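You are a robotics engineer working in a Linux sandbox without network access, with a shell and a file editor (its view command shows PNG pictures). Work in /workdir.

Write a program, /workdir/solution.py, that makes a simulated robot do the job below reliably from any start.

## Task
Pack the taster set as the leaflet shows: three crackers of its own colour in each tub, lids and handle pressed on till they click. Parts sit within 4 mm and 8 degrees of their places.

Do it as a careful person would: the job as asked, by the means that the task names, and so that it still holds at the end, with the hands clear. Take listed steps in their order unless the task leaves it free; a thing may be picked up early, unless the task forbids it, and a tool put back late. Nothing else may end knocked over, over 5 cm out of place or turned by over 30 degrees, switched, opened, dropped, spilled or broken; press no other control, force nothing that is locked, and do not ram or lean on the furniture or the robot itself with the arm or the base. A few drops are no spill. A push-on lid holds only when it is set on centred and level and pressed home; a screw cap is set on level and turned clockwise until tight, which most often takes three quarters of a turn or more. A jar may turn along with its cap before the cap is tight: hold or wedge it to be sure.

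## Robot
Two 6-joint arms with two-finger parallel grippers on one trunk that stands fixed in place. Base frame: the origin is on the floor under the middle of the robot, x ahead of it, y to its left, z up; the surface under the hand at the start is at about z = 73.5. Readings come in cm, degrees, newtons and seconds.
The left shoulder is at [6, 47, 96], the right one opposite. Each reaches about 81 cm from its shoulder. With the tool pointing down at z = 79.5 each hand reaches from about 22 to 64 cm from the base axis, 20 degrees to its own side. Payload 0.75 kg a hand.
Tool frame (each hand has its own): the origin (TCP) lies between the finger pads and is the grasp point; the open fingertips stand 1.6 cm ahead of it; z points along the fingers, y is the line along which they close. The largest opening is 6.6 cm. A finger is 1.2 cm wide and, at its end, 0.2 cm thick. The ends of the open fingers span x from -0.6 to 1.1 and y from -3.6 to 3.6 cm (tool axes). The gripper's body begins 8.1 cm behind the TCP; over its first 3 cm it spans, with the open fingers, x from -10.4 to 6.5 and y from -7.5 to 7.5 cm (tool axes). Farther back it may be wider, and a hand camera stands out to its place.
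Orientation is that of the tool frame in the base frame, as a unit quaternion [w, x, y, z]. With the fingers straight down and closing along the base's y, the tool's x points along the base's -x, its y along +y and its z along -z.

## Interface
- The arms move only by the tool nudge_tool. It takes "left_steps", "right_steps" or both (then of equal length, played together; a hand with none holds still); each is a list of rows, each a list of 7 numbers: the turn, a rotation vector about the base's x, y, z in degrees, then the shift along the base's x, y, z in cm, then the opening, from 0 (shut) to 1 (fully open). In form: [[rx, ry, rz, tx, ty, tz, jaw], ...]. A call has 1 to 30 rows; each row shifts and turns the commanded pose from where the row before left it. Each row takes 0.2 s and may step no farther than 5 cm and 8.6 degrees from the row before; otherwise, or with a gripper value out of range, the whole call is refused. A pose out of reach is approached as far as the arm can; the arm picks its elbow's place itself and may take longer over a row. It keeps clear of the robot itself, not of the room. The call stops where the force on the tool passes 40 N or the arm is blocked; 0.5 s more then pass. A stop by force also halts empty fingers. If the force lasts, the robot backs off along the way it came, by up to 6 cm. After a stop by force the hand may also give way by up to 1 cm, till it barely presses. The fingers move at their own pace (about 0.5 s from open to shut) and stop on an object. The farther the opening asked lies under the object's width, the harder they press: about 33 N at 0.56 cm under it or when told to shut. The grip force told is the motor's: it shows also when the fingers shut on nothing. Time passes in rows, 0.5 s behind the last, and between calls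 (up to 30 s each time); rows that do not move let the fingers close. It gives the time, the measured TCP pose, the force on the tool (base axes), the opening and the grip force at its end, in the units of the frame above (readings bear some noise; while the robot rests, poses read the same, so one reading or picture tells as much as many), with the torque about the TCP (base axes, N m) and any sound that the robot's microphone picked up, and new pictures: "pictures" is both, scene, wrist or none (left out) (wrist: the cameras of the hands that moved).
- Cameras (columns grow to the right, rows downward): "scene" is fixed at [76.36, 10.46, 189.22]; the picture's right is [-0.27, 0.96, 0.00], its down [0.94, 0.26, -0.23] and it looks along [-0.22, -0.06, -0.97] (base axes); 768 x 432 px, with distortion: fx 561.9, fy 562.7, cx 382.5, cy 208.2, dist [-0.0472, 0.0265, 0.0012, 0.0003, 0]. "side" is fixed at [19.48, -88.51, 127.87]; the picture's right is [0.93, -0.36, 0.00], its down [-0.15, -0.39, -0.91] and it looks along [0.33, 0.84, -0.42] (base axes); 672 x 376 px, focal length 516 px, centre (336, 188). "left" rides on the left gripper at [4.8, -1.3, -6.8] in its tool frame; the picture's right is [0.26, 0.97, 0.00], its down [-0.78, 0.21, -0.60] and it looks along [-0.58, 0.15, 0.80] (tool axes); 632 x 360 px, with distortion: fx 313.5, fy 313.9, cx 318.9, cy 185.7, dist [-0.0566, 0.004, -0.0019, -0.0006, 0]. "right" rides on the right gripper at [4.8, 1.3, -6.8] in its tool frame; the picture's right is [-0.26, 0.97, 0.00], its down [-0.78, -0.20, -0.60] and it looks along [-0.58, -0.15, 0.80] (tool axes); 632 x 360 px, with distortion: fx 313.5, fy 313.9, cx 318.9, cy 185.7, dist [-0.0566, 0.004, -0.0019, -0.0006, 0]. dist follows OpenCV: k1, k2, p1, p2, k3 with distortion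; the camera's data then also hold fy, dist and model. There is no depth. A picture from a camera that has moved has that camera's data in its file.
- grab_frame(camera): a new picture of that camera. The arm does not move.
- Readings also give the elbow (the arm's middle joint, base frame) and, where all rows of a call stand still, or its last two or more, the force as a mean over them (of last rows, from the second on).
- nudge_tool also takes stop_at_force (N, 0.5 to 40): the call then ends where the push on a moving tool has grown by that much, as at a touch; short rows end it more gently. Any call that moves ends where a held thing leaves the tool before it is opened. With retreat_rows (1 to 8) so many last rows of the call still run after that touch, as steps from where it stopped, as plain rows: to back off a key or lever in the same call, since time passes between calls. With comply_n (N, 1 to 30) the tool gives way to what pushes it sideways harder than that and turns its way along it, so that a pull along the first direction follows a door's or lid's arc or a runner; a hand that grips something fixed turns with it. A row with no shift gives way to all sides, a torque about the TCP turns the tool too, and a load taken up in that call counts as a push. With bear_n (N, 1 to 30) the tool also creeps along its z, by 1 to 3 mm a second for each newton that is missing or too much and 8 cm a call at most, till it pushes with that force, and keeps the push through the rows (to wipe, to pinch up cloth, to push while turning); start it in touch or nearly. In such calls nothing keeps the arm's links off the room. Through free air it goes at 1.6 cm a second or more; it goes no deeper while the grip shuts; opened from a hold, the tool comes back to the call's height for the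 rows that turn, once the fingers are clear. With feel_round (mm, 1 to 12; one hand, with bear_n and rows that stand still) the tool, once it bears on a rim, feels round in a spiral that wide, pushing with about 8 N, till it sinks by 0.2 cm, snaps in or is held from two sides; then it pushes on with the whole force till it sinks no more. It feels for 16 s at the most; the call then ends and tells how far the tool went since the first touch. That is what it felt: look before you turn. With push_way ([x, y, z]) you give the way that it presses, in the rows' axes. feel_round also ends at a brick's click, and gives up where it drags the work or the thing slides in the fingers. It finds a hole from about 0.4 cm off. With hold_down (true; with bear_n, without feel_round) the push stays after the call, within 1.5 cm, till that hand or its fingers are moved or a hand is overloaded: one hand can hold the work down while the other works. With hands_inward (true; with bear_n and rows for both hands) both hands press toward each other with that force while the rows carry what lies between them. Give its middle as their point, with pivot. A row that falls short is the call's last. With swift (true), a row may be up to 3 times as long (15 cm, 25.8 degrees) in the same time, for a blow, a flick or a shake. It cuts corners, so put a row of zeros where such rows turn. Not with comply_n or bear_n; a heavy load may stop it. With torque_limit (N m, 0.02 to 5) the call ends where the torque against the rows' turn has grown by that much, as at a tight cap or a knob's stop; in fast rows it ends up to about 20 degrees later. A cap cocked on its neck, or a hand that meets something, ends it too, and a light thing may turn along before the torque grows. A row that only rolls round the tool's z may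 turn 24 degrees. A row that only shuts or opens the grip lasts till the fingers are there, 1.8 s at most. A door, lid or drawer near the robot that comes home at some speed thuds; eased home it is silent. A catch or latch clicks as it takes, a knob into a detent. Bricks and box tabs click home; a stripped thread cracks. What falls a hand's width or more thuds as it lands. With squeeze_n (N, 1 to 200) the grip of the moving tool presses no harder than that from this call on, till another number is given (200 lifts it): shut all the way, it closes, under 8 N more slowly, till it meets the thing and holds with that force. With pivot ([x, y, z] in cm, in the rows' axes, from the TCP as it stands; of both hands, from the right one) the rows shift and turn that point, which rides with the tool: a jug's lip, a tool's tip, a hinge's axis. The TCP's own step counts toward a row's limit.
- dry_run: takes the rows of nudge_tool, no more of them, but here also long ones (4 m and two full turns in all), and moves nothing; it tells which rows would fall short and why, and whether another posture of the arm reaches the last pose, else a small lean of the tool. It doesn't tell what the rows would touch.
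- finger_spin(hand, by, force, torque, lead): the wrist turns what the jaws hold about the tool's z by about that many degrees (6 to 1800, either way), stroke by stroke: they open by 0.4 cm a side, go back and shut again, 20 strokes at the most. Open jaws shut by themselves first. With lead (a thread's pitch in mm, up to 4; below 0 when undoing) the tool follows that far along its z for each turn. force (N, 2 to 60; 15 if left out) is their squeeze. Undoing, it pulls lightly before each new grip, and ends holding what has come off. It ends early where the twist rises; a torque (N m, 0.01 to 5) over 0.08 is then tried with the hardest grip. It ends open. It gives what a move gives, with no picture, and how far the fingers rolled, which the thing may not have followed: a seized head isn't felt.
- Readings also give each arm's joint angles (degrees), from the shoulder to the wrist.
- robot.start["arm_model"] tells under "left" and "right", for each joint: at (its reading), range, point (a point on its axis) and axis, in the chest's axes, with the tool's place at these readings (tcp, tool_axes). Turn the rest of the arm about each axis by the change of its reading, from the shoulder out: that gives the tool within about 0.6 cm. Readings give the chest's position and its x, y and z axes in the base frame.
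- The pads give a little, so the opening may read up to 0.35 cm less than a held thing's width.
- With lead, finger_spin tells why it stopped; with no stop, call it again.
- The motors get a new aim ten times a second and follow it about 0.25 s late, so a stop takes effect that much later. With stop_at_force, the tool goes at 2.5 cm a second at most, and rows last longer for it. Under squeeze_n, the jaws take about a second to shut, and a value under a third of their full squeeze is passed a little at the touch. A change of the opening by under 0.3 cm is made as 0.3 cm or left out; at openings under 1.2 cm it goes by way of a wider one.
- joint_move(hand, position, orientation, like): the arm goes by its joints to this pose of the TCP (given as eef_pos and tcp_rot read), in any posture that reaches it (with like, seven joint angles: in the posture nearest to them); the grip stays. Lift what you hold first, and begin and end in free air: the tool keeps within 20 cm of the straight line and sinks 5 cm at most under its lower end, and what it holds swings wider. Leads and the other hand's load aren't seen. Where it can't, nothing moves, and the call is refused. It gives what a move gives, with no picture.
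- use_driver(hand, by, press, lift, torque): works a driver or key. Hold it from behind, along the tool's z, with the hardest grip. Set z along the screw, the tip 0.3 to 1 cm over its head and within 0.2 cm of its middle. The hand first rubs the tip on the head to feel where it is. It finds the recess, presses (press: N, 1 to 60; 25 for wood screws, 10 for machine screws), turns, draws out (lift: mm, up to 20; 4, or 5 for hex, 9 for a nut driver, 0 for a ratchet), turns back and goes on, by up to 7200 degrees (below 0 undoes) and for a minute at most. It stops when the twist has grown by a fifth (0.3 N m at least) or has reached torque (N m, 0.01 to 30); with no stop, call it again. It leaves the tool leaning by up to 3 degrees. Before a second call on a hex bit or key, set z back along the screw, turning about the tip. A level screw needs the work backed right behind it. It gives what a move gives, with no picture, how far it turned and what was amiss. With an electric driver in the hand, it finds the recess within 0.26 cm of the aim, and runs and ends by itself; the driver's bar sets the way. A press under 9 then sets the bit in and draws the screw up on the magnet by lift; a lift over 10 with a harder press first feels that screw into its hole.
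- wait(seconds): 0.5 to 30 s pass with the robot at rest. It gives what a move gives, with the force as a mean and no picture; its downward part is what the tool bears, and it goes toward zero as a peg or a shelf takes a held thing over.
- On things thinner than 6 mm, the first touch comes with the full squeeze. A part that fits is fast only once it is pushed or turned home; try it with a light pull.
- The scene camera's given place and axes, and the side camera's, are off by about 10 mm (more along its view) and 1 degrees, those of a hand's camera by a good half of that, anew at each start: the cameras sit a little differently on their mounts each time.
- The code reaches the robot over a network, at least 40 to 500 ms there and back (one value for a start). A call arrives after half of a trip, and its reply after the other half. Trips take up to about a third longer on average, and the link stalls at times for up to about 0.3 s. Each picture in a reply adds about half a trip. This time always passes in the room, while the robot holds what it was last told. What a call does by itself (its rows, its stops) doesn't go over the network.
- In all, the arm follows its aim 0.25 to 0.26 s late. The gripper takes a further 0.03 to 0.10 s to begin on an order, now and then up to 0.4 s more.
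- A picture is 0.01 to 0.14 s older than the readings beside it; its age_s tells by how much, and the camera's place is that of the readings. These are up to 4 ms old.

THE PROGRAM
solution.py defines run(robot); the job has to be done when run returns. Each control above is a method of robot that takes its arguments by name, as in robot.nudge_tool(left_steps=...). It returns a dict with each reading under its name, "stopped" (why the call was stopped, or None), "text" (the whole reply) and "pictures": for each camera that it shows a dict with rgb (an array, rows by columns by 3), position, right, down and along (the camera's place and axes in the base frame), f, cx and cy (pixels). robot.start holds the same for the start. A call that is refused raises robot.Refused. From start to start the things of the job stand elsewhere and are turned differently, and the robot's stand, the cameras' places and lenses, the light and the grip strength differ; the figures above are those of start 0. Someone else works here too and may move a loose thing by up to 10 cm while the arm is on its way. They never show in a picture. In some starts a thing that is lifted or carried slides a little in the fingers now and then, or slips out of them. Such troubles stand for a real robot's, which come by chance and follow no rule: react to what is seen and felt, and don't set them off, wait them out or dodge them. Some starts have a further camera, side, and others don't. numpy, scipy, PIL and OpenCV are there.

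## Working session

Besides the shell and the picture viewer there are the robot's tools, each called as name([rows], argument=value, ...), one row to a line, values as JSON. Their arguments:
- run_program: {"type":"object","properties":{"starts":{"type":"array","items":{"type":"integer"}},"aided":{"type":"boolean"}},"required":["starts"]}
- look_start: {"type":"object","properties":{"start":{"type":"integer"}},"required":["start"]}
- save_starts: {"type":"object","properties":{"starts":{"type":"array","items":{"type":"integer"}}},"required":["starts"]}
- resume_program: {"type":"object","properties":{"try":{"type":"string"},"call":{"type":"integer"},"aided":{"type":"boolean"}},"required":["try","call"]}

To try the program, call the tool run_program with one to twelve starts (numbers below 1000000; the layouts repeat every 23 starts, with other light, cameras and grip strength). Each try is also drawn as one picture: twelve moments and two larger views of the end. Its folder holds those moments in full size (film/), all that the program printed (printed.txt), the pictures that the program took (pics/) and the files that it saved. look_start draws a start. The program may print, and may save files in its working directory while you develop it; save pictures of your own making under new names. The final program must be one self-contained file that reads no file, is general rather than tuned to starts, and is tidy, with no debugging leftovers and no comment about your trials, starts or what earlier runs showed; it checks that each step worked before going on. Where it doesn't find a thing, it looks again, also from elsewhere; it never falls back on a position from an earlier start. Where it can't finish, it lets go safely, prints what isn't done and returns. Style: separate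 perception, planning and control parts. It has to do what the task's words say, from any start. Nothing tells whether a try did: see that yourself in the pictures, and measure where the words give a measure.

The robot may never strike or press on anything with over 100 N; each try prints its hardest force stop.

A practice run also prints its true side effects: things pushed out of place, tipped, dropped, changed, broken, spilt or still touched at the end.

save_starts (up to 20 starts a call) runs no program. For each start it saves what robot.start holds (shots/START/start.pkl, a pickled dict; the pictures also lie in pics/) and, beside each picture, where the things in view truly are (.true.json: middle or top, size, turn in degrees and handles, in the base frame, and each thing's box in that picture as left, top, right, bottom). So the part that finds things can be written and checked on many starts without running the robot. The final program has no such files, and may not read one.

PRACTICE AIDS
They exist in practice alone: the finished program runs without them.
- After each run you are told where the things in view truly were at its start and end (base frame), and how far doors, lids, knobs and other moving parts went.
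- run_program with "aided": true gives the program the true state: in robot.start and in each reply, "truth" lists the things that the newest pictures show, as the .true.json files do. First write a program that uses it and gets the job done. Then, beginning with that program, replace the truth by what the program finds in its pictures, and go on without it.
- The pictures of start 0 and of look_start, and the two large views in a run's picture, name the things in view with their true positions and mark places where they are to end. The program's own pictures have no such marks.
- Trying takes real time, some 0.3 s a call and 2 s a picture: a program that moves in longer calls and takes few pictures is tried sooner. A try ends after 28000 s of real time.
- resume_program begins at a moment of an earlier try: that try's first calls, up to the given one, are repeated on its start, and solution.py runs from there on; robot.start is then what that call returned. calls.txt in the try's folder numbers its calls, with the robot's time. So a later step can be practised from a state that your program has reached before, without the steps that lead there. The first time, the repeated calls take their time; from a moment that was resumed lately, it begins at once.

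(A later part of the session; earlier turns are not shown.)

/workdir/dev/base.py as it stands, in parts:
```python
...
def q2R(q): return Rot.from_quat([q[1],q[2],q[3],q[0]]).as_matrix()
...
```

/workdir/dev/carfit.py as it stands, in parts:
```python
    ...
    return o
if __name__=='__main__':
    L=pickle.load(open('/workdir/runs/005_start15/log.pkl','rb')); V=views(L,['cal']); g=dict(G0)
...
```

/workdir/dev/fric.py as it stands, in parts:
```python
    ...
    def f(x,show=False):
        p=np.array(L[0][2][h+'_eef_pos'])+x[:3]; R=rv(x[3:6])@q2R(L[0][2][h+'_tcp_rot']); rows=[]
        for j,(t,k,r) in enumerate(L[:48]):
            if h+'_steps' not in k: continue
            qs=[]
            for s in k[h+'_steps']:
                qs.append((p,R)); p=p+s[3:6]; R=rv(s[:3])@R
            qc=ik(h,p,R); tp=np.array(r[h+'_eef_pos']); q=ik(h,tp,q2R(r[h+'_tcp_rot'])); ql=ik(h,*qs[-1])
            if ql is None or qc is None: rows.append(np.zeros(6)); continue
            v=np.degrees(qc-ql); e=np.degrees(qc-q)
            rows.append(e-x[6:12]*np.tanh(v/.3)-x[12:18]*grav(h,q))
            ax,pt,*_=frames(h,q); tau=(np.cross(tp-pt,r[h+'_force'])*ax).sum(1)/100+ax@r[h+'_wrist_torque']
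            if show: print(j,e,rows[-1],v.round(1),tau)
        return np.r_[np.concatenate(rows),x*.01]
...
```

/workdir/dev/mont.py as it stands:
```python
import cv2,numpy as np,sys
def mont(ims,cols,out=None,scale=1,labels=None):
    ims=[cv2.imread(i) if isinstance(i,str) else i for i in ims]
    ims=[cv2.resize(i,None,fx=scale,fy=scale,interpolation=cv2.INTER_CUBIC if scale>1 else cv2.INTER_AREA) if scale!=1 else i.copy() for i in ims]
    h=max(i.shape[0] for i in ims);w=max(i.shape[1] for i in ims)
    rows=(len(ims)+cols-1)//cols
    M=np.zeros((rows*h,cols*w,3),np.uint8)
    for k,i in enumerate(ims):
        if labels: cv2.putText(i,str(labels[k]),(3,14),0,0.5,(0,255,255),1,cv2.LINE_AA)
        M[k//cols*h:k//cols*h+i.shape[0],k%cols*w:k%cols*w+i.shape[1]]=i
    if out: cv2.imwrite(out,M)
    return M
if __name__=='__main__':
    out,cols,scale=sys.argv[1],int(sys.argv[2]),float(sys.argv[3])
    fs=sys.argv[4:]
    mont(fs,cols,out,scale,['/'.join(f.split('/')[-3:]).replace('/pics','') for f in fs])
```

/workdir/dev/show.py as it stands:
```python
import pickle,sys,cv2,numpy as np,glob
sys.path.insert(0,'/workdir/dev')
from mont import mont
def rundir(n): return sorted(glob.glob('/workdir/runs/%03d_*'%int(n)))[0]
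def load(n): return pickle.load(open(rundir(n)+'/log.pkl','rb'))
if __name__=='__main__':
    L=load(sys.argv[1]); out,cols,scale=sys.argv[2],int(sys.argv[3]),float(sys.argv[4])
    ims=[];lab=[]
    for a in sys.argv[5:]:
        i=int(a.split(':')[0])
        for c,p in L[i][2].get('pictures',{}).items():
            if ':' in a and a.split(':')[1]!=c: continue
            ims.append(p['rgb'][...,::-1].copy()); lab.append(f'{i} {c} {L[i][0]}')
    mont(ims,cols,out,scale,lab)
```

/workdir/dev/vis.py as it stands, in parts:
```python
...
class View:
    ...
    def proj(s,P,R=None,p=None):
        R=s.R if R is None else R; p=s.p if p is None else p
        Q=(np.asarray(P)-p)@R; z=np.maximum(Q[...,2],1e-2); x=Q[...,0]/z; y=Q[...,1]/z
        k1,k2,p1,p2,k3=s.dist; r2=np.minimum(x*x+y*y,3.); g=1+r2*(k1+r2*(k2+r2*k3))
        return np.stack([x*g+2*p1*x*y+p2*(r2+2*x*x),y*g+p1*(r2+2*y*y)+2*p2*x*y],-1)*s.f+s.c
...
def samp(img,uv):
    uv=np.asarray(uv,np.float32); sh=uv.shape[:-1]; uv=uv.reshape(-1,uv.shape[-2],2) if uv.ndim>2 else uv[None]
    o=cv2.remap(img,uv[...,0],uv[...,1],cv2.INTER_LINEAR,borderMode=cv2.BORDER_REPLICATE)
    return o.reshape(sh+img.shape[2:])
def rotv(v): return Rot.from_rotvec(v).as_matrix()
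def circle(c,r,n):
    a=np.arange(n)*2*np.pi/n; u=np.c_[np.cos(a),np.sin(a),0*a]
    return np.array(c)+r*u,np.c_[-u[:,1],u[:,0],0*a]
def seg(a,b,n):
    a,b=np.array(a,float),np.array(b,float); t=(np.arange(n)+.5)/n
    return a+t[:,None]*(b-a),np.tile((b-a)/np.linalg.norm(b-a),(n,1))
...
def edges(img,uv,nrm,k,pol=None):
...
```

View /workdir/start0/pics/000_scene.png

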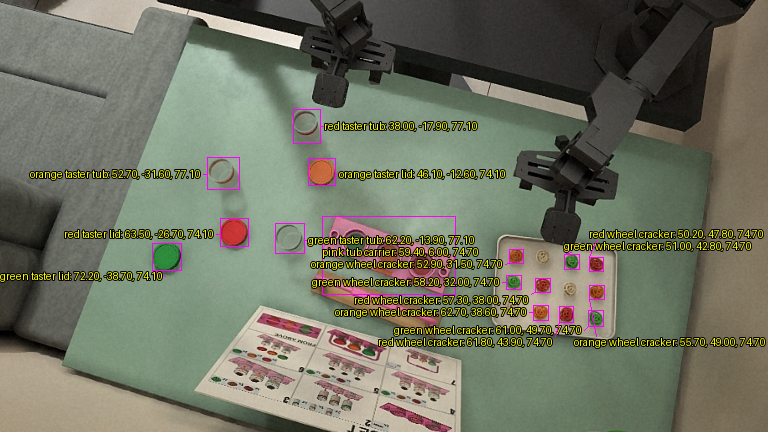

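```bash
cd /workdir; python dev/show.py 4 v/a.png 2 1.3 2 3 5 6 7 10; python dev/show.py 4 v/b.png 2 1.3 21 22 24 25 28 33
```

```text
(no output)
```

View /workdir/v/a.png

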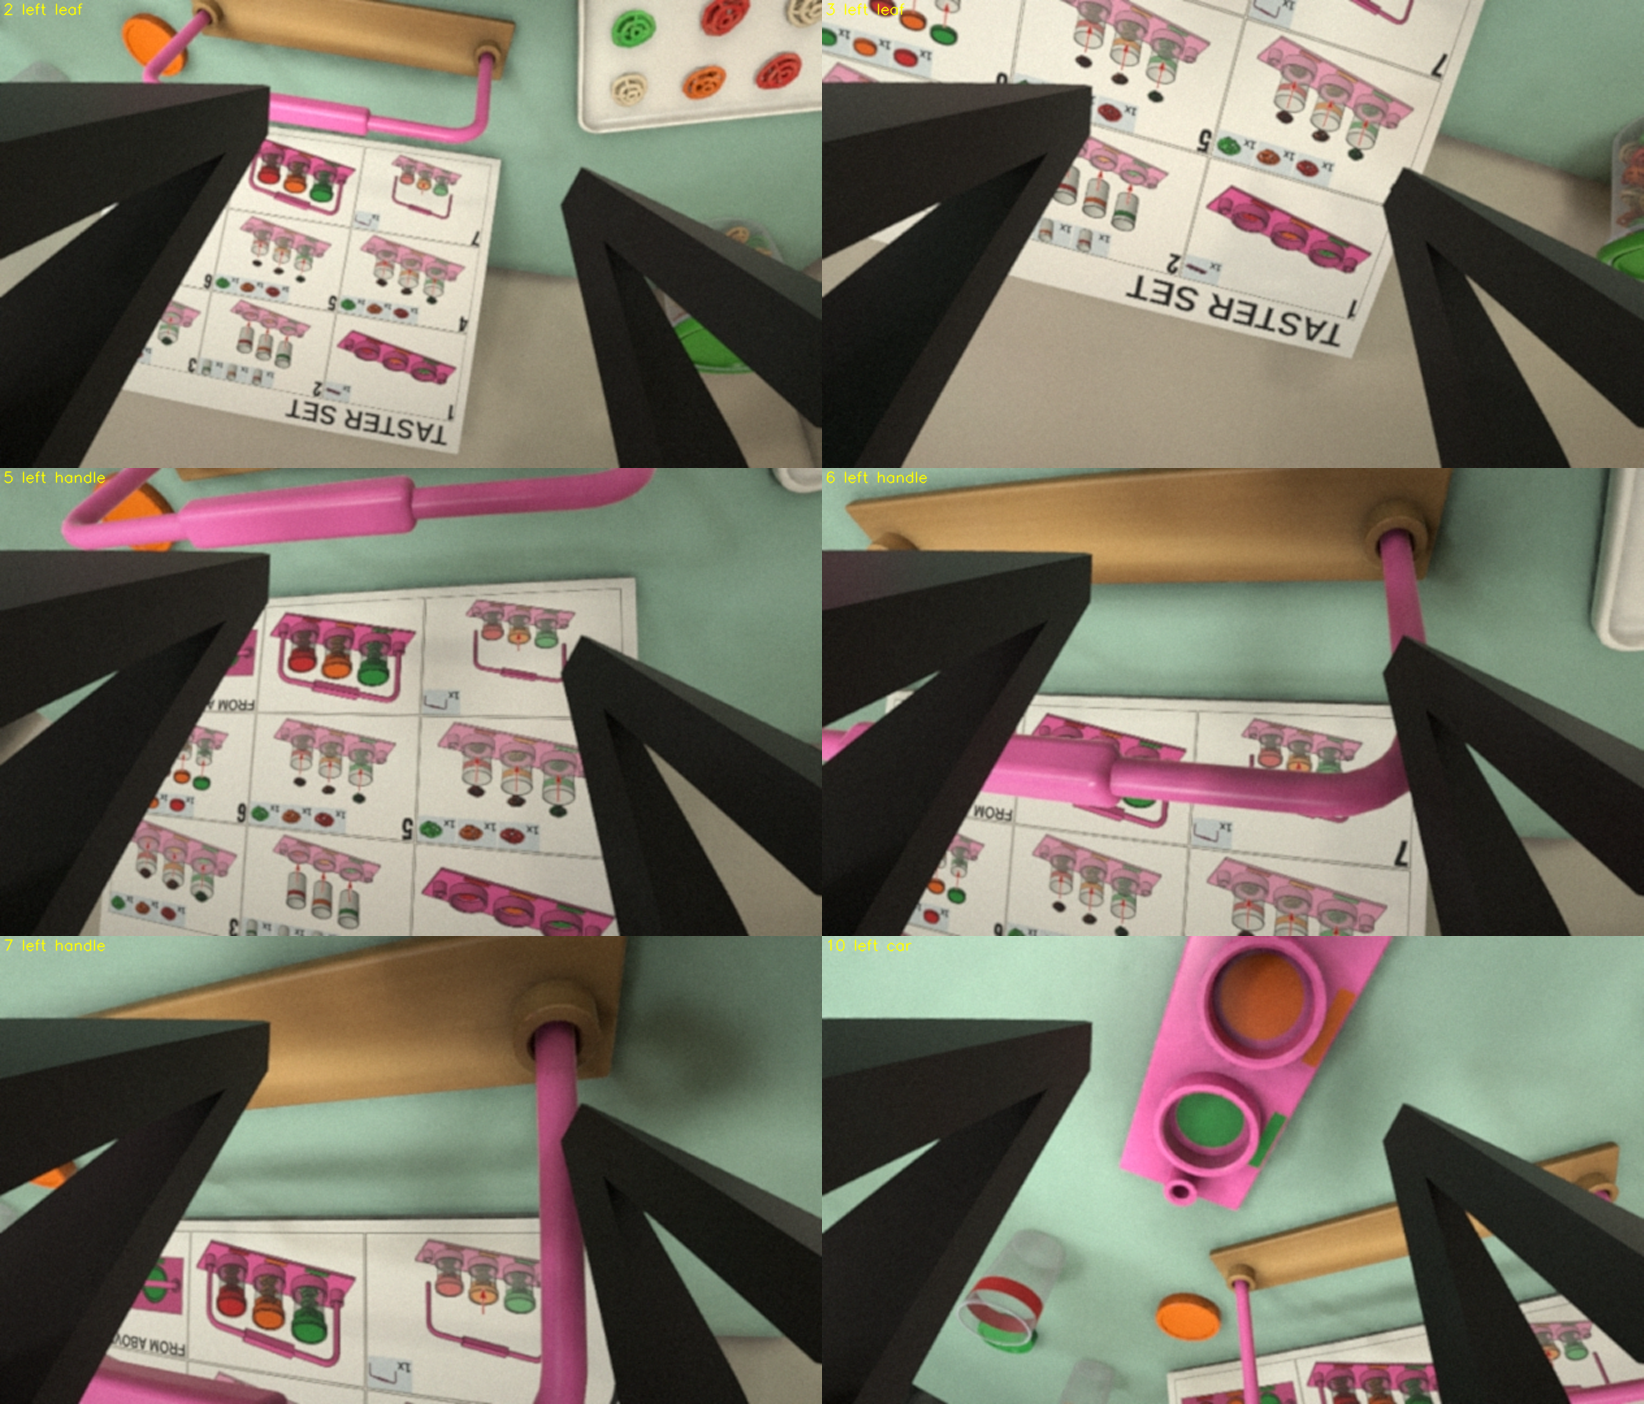

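View /workdir/v/b.png

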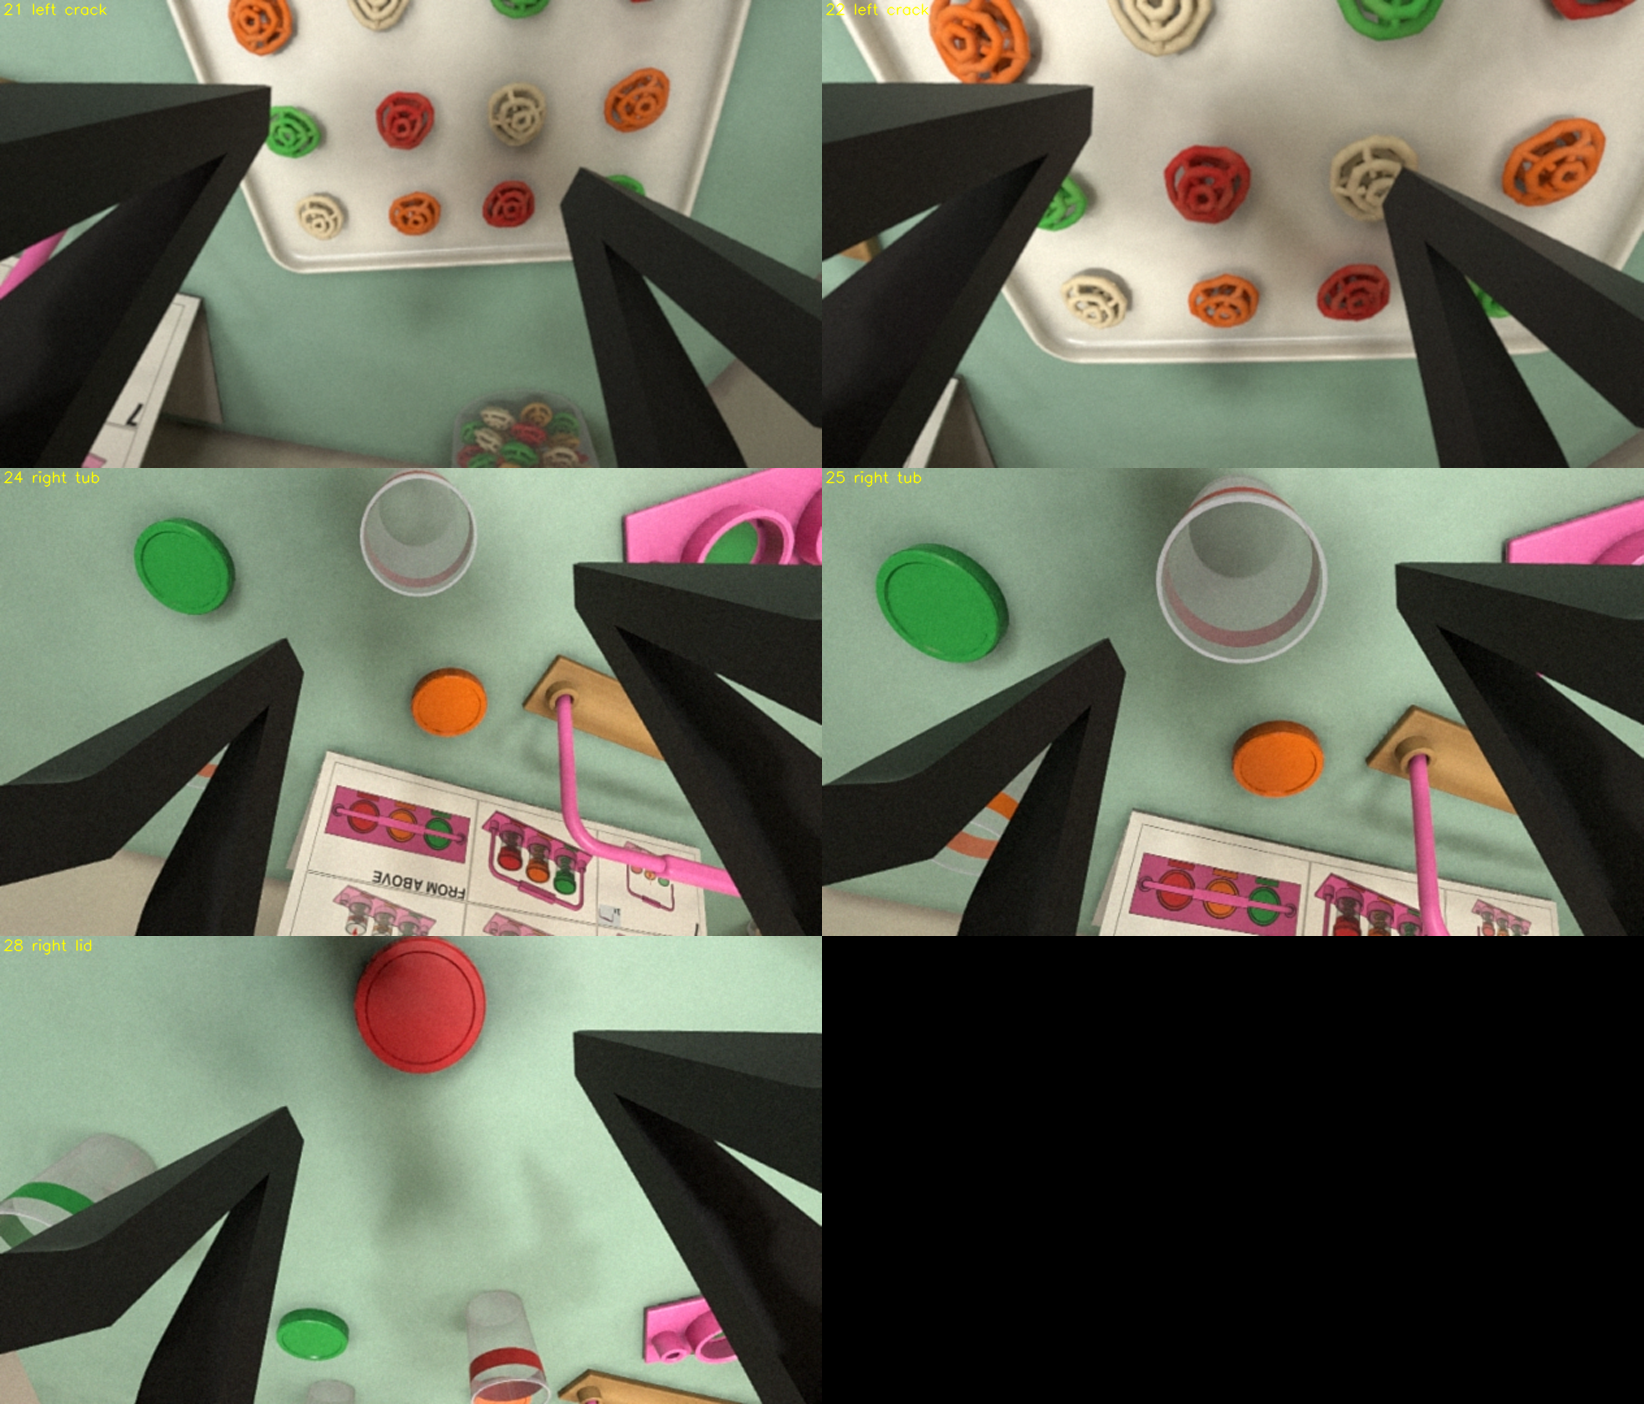

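```bash
cd /workdir; cat > dev/t1.py <<'E'
import sys; sys.path.insert(0,'/workdir/dev')
from show import *
L=load(6)
ims=[];lab=[]
for i,(t,k,r) in enumerate(L):
    if t=='fing':
        for c,p in r['pictures'].items():
            im=(255*(p['rgb'][...,::-1]/255.)**.5).astype(np.uint8); ims.append(im); lab.append(f"{i} {c} {r[c+'_gripper_width']}")
print(lab)
mont(ims,2,'v/a.png',1.3,lab)
import json
for s in range(23):
    T=json.load(open(glob.glob(f'shots/{s}/pics/*scene.true.json')[0]))
    T=T if isinstance(T,list) else T
    if s==0: print(json.dumps(T)[:900])
E
python dev/t1.py; ls shots/0 shots/0/pics
```

```text
['169 right 6.61', '170 right 5.28', '171 right 3.99', '172 right 2.58', '173 left 6.61', '174 left 5.28', '175 left 3.99', '176 left 2.58']
{"time_s": 0.0, "things": [{"name": "pink tub carrier", "centre": [59.4, 6.0, 74.7], "size": [26.4, 8.4, 2.5], "yaw": 86.0, "tilt": 0, "foot_top_z": [73.5, 76.0], "box": [322, 216, 455, 294]}, {"name": "green taster tub", "centre": [62.2, -13.9, 77.1], "size": [5.1, 5.1, 7.2], "yaw": 137.0, "tilt": 0, "foot_top_z": [73.5, 80.7], "box": [275, 223, 304, 253]}, {"name": "green wheel cracker", "centre": [51.0, 42.8, 74.7], "size": [3.0, 3.0, 1.6], "yaw": -126.0, "tilt": 0, "foot_top_z": [73.9, 75.5], "box": [564, 254, 579, 269]}, {"name": "green wheel cracker", "centre": [58.2, 32.0, 74.7], "size": [3.0, 3.0, 1.6], "yaw": 147.0, "tilt": 0, "foot_top_z": [73.9, 75.5], "box": [506, 275, 521, 289]}, {"name": "green wheel cracker", "centre": [61.0, 49.7, 74.7], "size": [3.0, 3.0, 1.6], "yaw": -81.0, "tilt": 0, "foot_top_z": [73.9, 75.5], "box": [588, 310, 603, 326]}, {"name": "orange taster tub"
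shots/0:
pics
start.pkl

shots/0/pics:
000_left.json
000_left.png
000_left.true.json
000_right.json
000_right.png
000_right.true.json
000_scene.json
000_scene.png
000_scene.true.json
000_side.json
000_side.png
000_side.true.json
```

View /workdir/v/a.png

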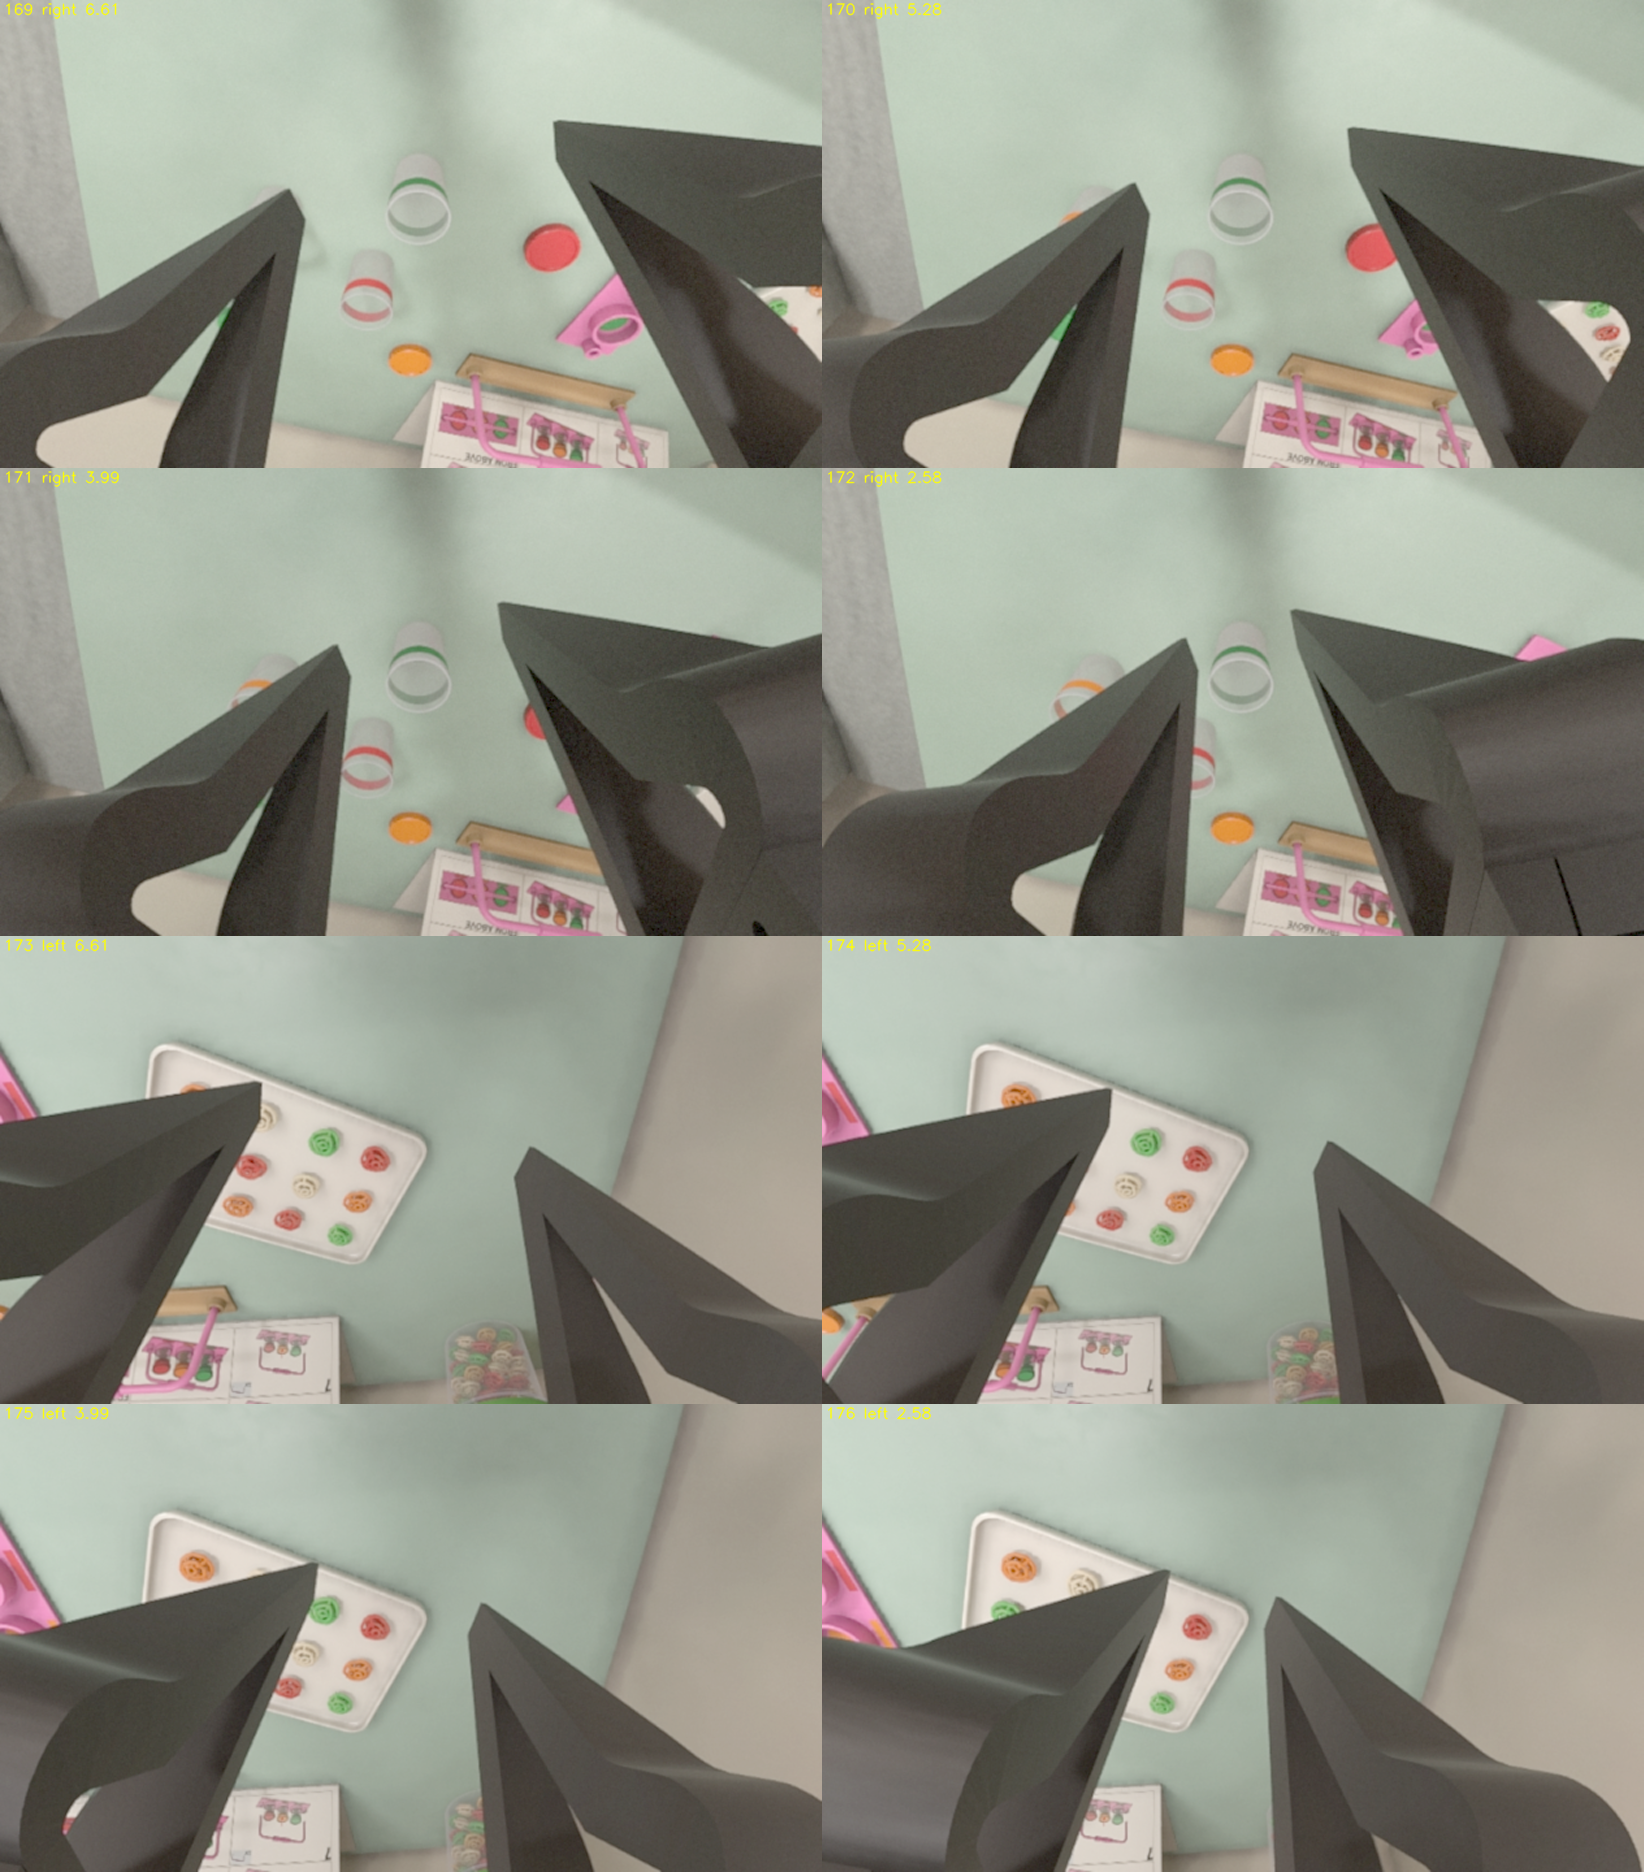

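```bash
cd /workdir; cat > dev/fing.py <<'E'
import sys; sys.path.insert(0,'/workdir/dev')
from vis import *; from show import *; from base import q2R
np.set_printoptions(precision=3,suppress=True,linewidth=200)
def tv(reply,h,pic=None):
    v=View(pic or reply['pictures'][h]); R=q2R(reply[h+'_tcp_rot']); p=np.array(reply[h+'_eef_pos'])
    v.R=R.T@v.R; v.p=R.T@(v.p-p); v.w_=reply[h+'_gripper_width']; v.hand=h; return v
G=[]
for s in range(23):
    st=pickle.load(open(f'/workdir/shots/{s}/start.pkl','rb'))
    for h in('left','right'):
        if s!=15: G.append([tv(st,h)])
L=load(6)
for h in('left','right'): G.append([tv(r,h) for t,k,r in L if t=='fing' and h in r['pictures']])
NOM={h:(Rot.from_matrix([g[0].R for g in G if g[0].hand==h]).mean().as_matrix(),np.mean([g[0].p for g in G if g[0].hand==h],0)) for h in('left','right')}
for h in NOM: print(h,NOM[h][1],NOM[h][0].T,np.std([g[0].p for g in G if g[0].hand==h],0), Rot.from_matrix([g[0].R@NOM[h][0].T for g in G if g[0].hand==h]).as_rotvec().std(0)*57.3)
# model: xa,xb,t,zt, slope top x, top y, low x, low y
m0=np.array([.5,-.5,.15,1.6,.3,.3,-.3,0,0.])
def model(m,w):
    P=[];T=[];S=[]
    for s in(-1,1):
        y=w/2+m[8]
        A=np.array([m[0],y+m[2],m[3]]);B=np.array([m[0],y,m[3]]);C=np.array([m[1],y,m[3]])
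        for a,b,n in((A+4*np.array([m[4],m[5],-1]),A+.15*np.array([m[4],m[5],-1]),30),(B+(C-B)*.15,B+(C-B)*.85,10),(C+.15*np.array([m[6],m[7],-1]),C+5*np.array([m[6],m[7],-1]),30)):
            p,t=seg(a*[1,s,1],b*[1,s,1],n); P.append(p);T.append(t);S+=[s]*n
    return np.vstack(P),np.vstack(T),np.array(S)
def pose(g,x): R,p=NOM[g[0].hand]; return rotv(x[:3])@R,p+x[3:]
def normals(v,m,R,p):
    P,T,S=model(m,v.w_); uv=v.proj(P,R,p); t=v.proj(P+.01*T,R,p)-uv; t/=np.linalg.norm(t,axis=1)[:,None]
    return uv,np.c_[t[:,1],-t[:,0]]*-S[:,None]
def gray(v): return np.log(np.clip(v.rgb.max(-1),30,120))[...,None]*60
def meas(v,m,R,p,k):
    uv,n=normals(v,m,R,p); ok=(uv[:,0]>k+3)&(uv[:,0]<v.w-k-3)&(uv[:,1]>k+3)&(uv[:,1]<v.h-k-3)
    img=v.rgb.mean(-1)[...,None] if k<4 else gray(v)
    d,a=edges(np.repeat(img,3,-1),uv,n,k,np.ones((len(uv),3))/3); ok&=a>15
    i=np.nonzero(ok)[0]; return i,uv[i]+d[i,None]*n[i],n[i]
def coarse(g,m):
    v=g[0]; R,p=NOM[v.hand]; uv,n=normals(v,m,R,p); P=model(m,v.w_)[0]
    D=cv2.GaussianBlur((v.rgb.max(-1)<70).astype(np.float32),(0,0),3)
    a=np.arange(-1.6,1.61,.2); X=np.array(np.meshgrid(a,a,a)).reshape(3,-1).T
    U=v.proj(P[None]-X[:,None],R,p)
    sc=(samp(D,U-6*n)-samp(D,U+6*n)).sum(1)
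    return np.r_[0,0,0,X[np.argmax(sc)]]
if __name__=='__main__':
    m=m0.copy(); X=np.array([coarse(g,m) for g in G])
    from scipy.sparse import lil_matrix
    for k in(25,15,8,4,2,2):
        M=[[meas(v,m,*pose(g,x),k) for v in g] for g,x in zip(G,X)]
        def f(z,sp=False):
            mm=z[:9];o=[]
            for g,x,Mg in zip(G,z[9:].reshape(-1,6),M):
                R,p=pose(g,x)
                o.append(np.concatenate([((v.proj(model(mm,v.w_)[0][i],R,p)-q)*n).sum(1) for v,(i,q,n) in zip(g,Mg)]+[x[:3]/.01*.5,x[3:]/.5*.5]))
            if sp: return o
            return np.concatenate(o+[[(mm[3]-1.6)*30,mm[7]*300]])
        z=np.r_[m,X.ravel()]; o=f(z,1); J=lil_matrix((sum(map(len,o))+2,len(z))); J[:,:9]=1; r=0
        for j,a in enumerate(o): J[r:r+len(a),9+6*j:15+6*j]=1; r+=len(a)
        z=least_squares(f,z,jac_sparsity=J,loss='soft_l1',f_scale=max(k/6,.4),x_scale='jac',max_nfev=25).x; m=z[:9]; X=z[9:].reshape(-1,6)
        print(k,m,np.median(np.abs(f(z))),'mean',X.mean(0),'sd',X.std(0))
    print(np.array([np.median(np.abs(a)) for a in f(z,1)]))
    for h in NOM: print(h,X[[g[0].hand==h for g in G]].mean(0))
    pickle.dump((m,X),open('/workdir/dev/fing.pkl','wb'))
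    ims=[]
    for j in(0,1,2,-1):
        v=G[j][-1]; im=cv2.resize((255*(v.rgb[...,::-1]/255)**.5).astype(np.uint8),None,fx=1.3,fy=1.3)
        for u in v.proj(model(m,v.w_)[0],*pose(G[j],X[j])): cv2.circle(im,tuple(np.round(((u+.5)*1.3-.5)*16).astype(int)),16,(0,0,255),-1,cv2.LINE_AA,4)
        ims.append(im)
    mont(ims,2,'/workdir/v/a.png')
E
time python dev/fing.py
```

```text
left [ 4.748 -1.255 -6.738] [[ 0.256  0.967 -0.   ]
 [-0.776  0.205 -0.597]
 [-0.577  0.153  0.803]] [0.017 0.015 0.02 ] [0.067 0.055 0.062]
right [ 4.74   1.264 -6.681] [[-0.257  0.967  0.   ]
 [-0.776 -0.206 -0.596]
 [-0.576 -0.153  0.803]] [0.14  0.044 0.16 ] [0.083 0.067 0.055]
25 [ 0.651 -0.297  0.153  1.605  0.203  0.433 -0.365  0.1    0.043] 0.15233392283914937 mean [-0.001  0.002 -0.001 -0.062  0.108 -0.111] sd [0.008 0.005 0.007 0.484 0.364 0.558]
15 [ 0.648 -0.318  0.206  1.603  0.207  0.426 -0.362  0.099  0.03 ] 0.11630010645164018 mean [-0.001 -0.001 -0.001 -0.049  0.114 -0.077] sd [0.006 0.005 0.007 0.483 0.363 0.559]
8 [ 0.65  -0.313  0.211  1.602  0.206  0.427 -0.364  0.1    0.027] 0.10966546419073 mean [-0.    -0.001 -0.001 -0.049  0.115 -0.07 ] sd [0.006 0.005 0.007 0.484 0.364 0.559]
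4 [ 0.652 -0.312  0.212  1.601  0.206  0.428 -0.365  0.1    0.026] 0.10756165477492677 mean [-0.    -0.001 -0.    -0.05   0.115 -0.068] sd [0.006 0.005 0.007 0.484 0.365 0.558]
2 [ 0.659 -0.322  0.231  1.6    0.204  0.427 -0.362  0.101  0.014] 0.06832138550434246 mean [-0.001 -0.001 -0.001 -0.053  0.109 -0.076] sd [0.006 0.005 0.007 0.484 0.364 0.567]
2 [ 0.659 -0.322  0.226  1.601  0.204  0.427 -0.362  0.1    0.015] 0.06751007927451402 mean [-0.001 -0.001 -0.001 -0.053  0.108 -0.079] sd [0.006 0.005 0.007 0.484 0.365 0.568]
[0.096 0.04  0.089 0.06  0.082 0.061 0.089 0.067 0.049 0.06  0.05  0.104 0.068 0.062 0.042 0.047 0.057 0.09  0.068 0.08  0.075 0.06  0.06  0.069 0.088 0.05  0.072 0.062 0.059 0.053 0.067 0.07  0.06
 0.05  0.065 0.059 0.046 0.064 0.073 0.085 0.063 0.051 0.062 0.048 0.102 0.094]
left [-0.002 -0.001 -0.003 -0.081  0.107  0.074]
right [-0.    -0.001  0.001 -0.026  0.108 -0.233]
real	0m31.923s
user	0m29.745s
sys	0m0.939s
```

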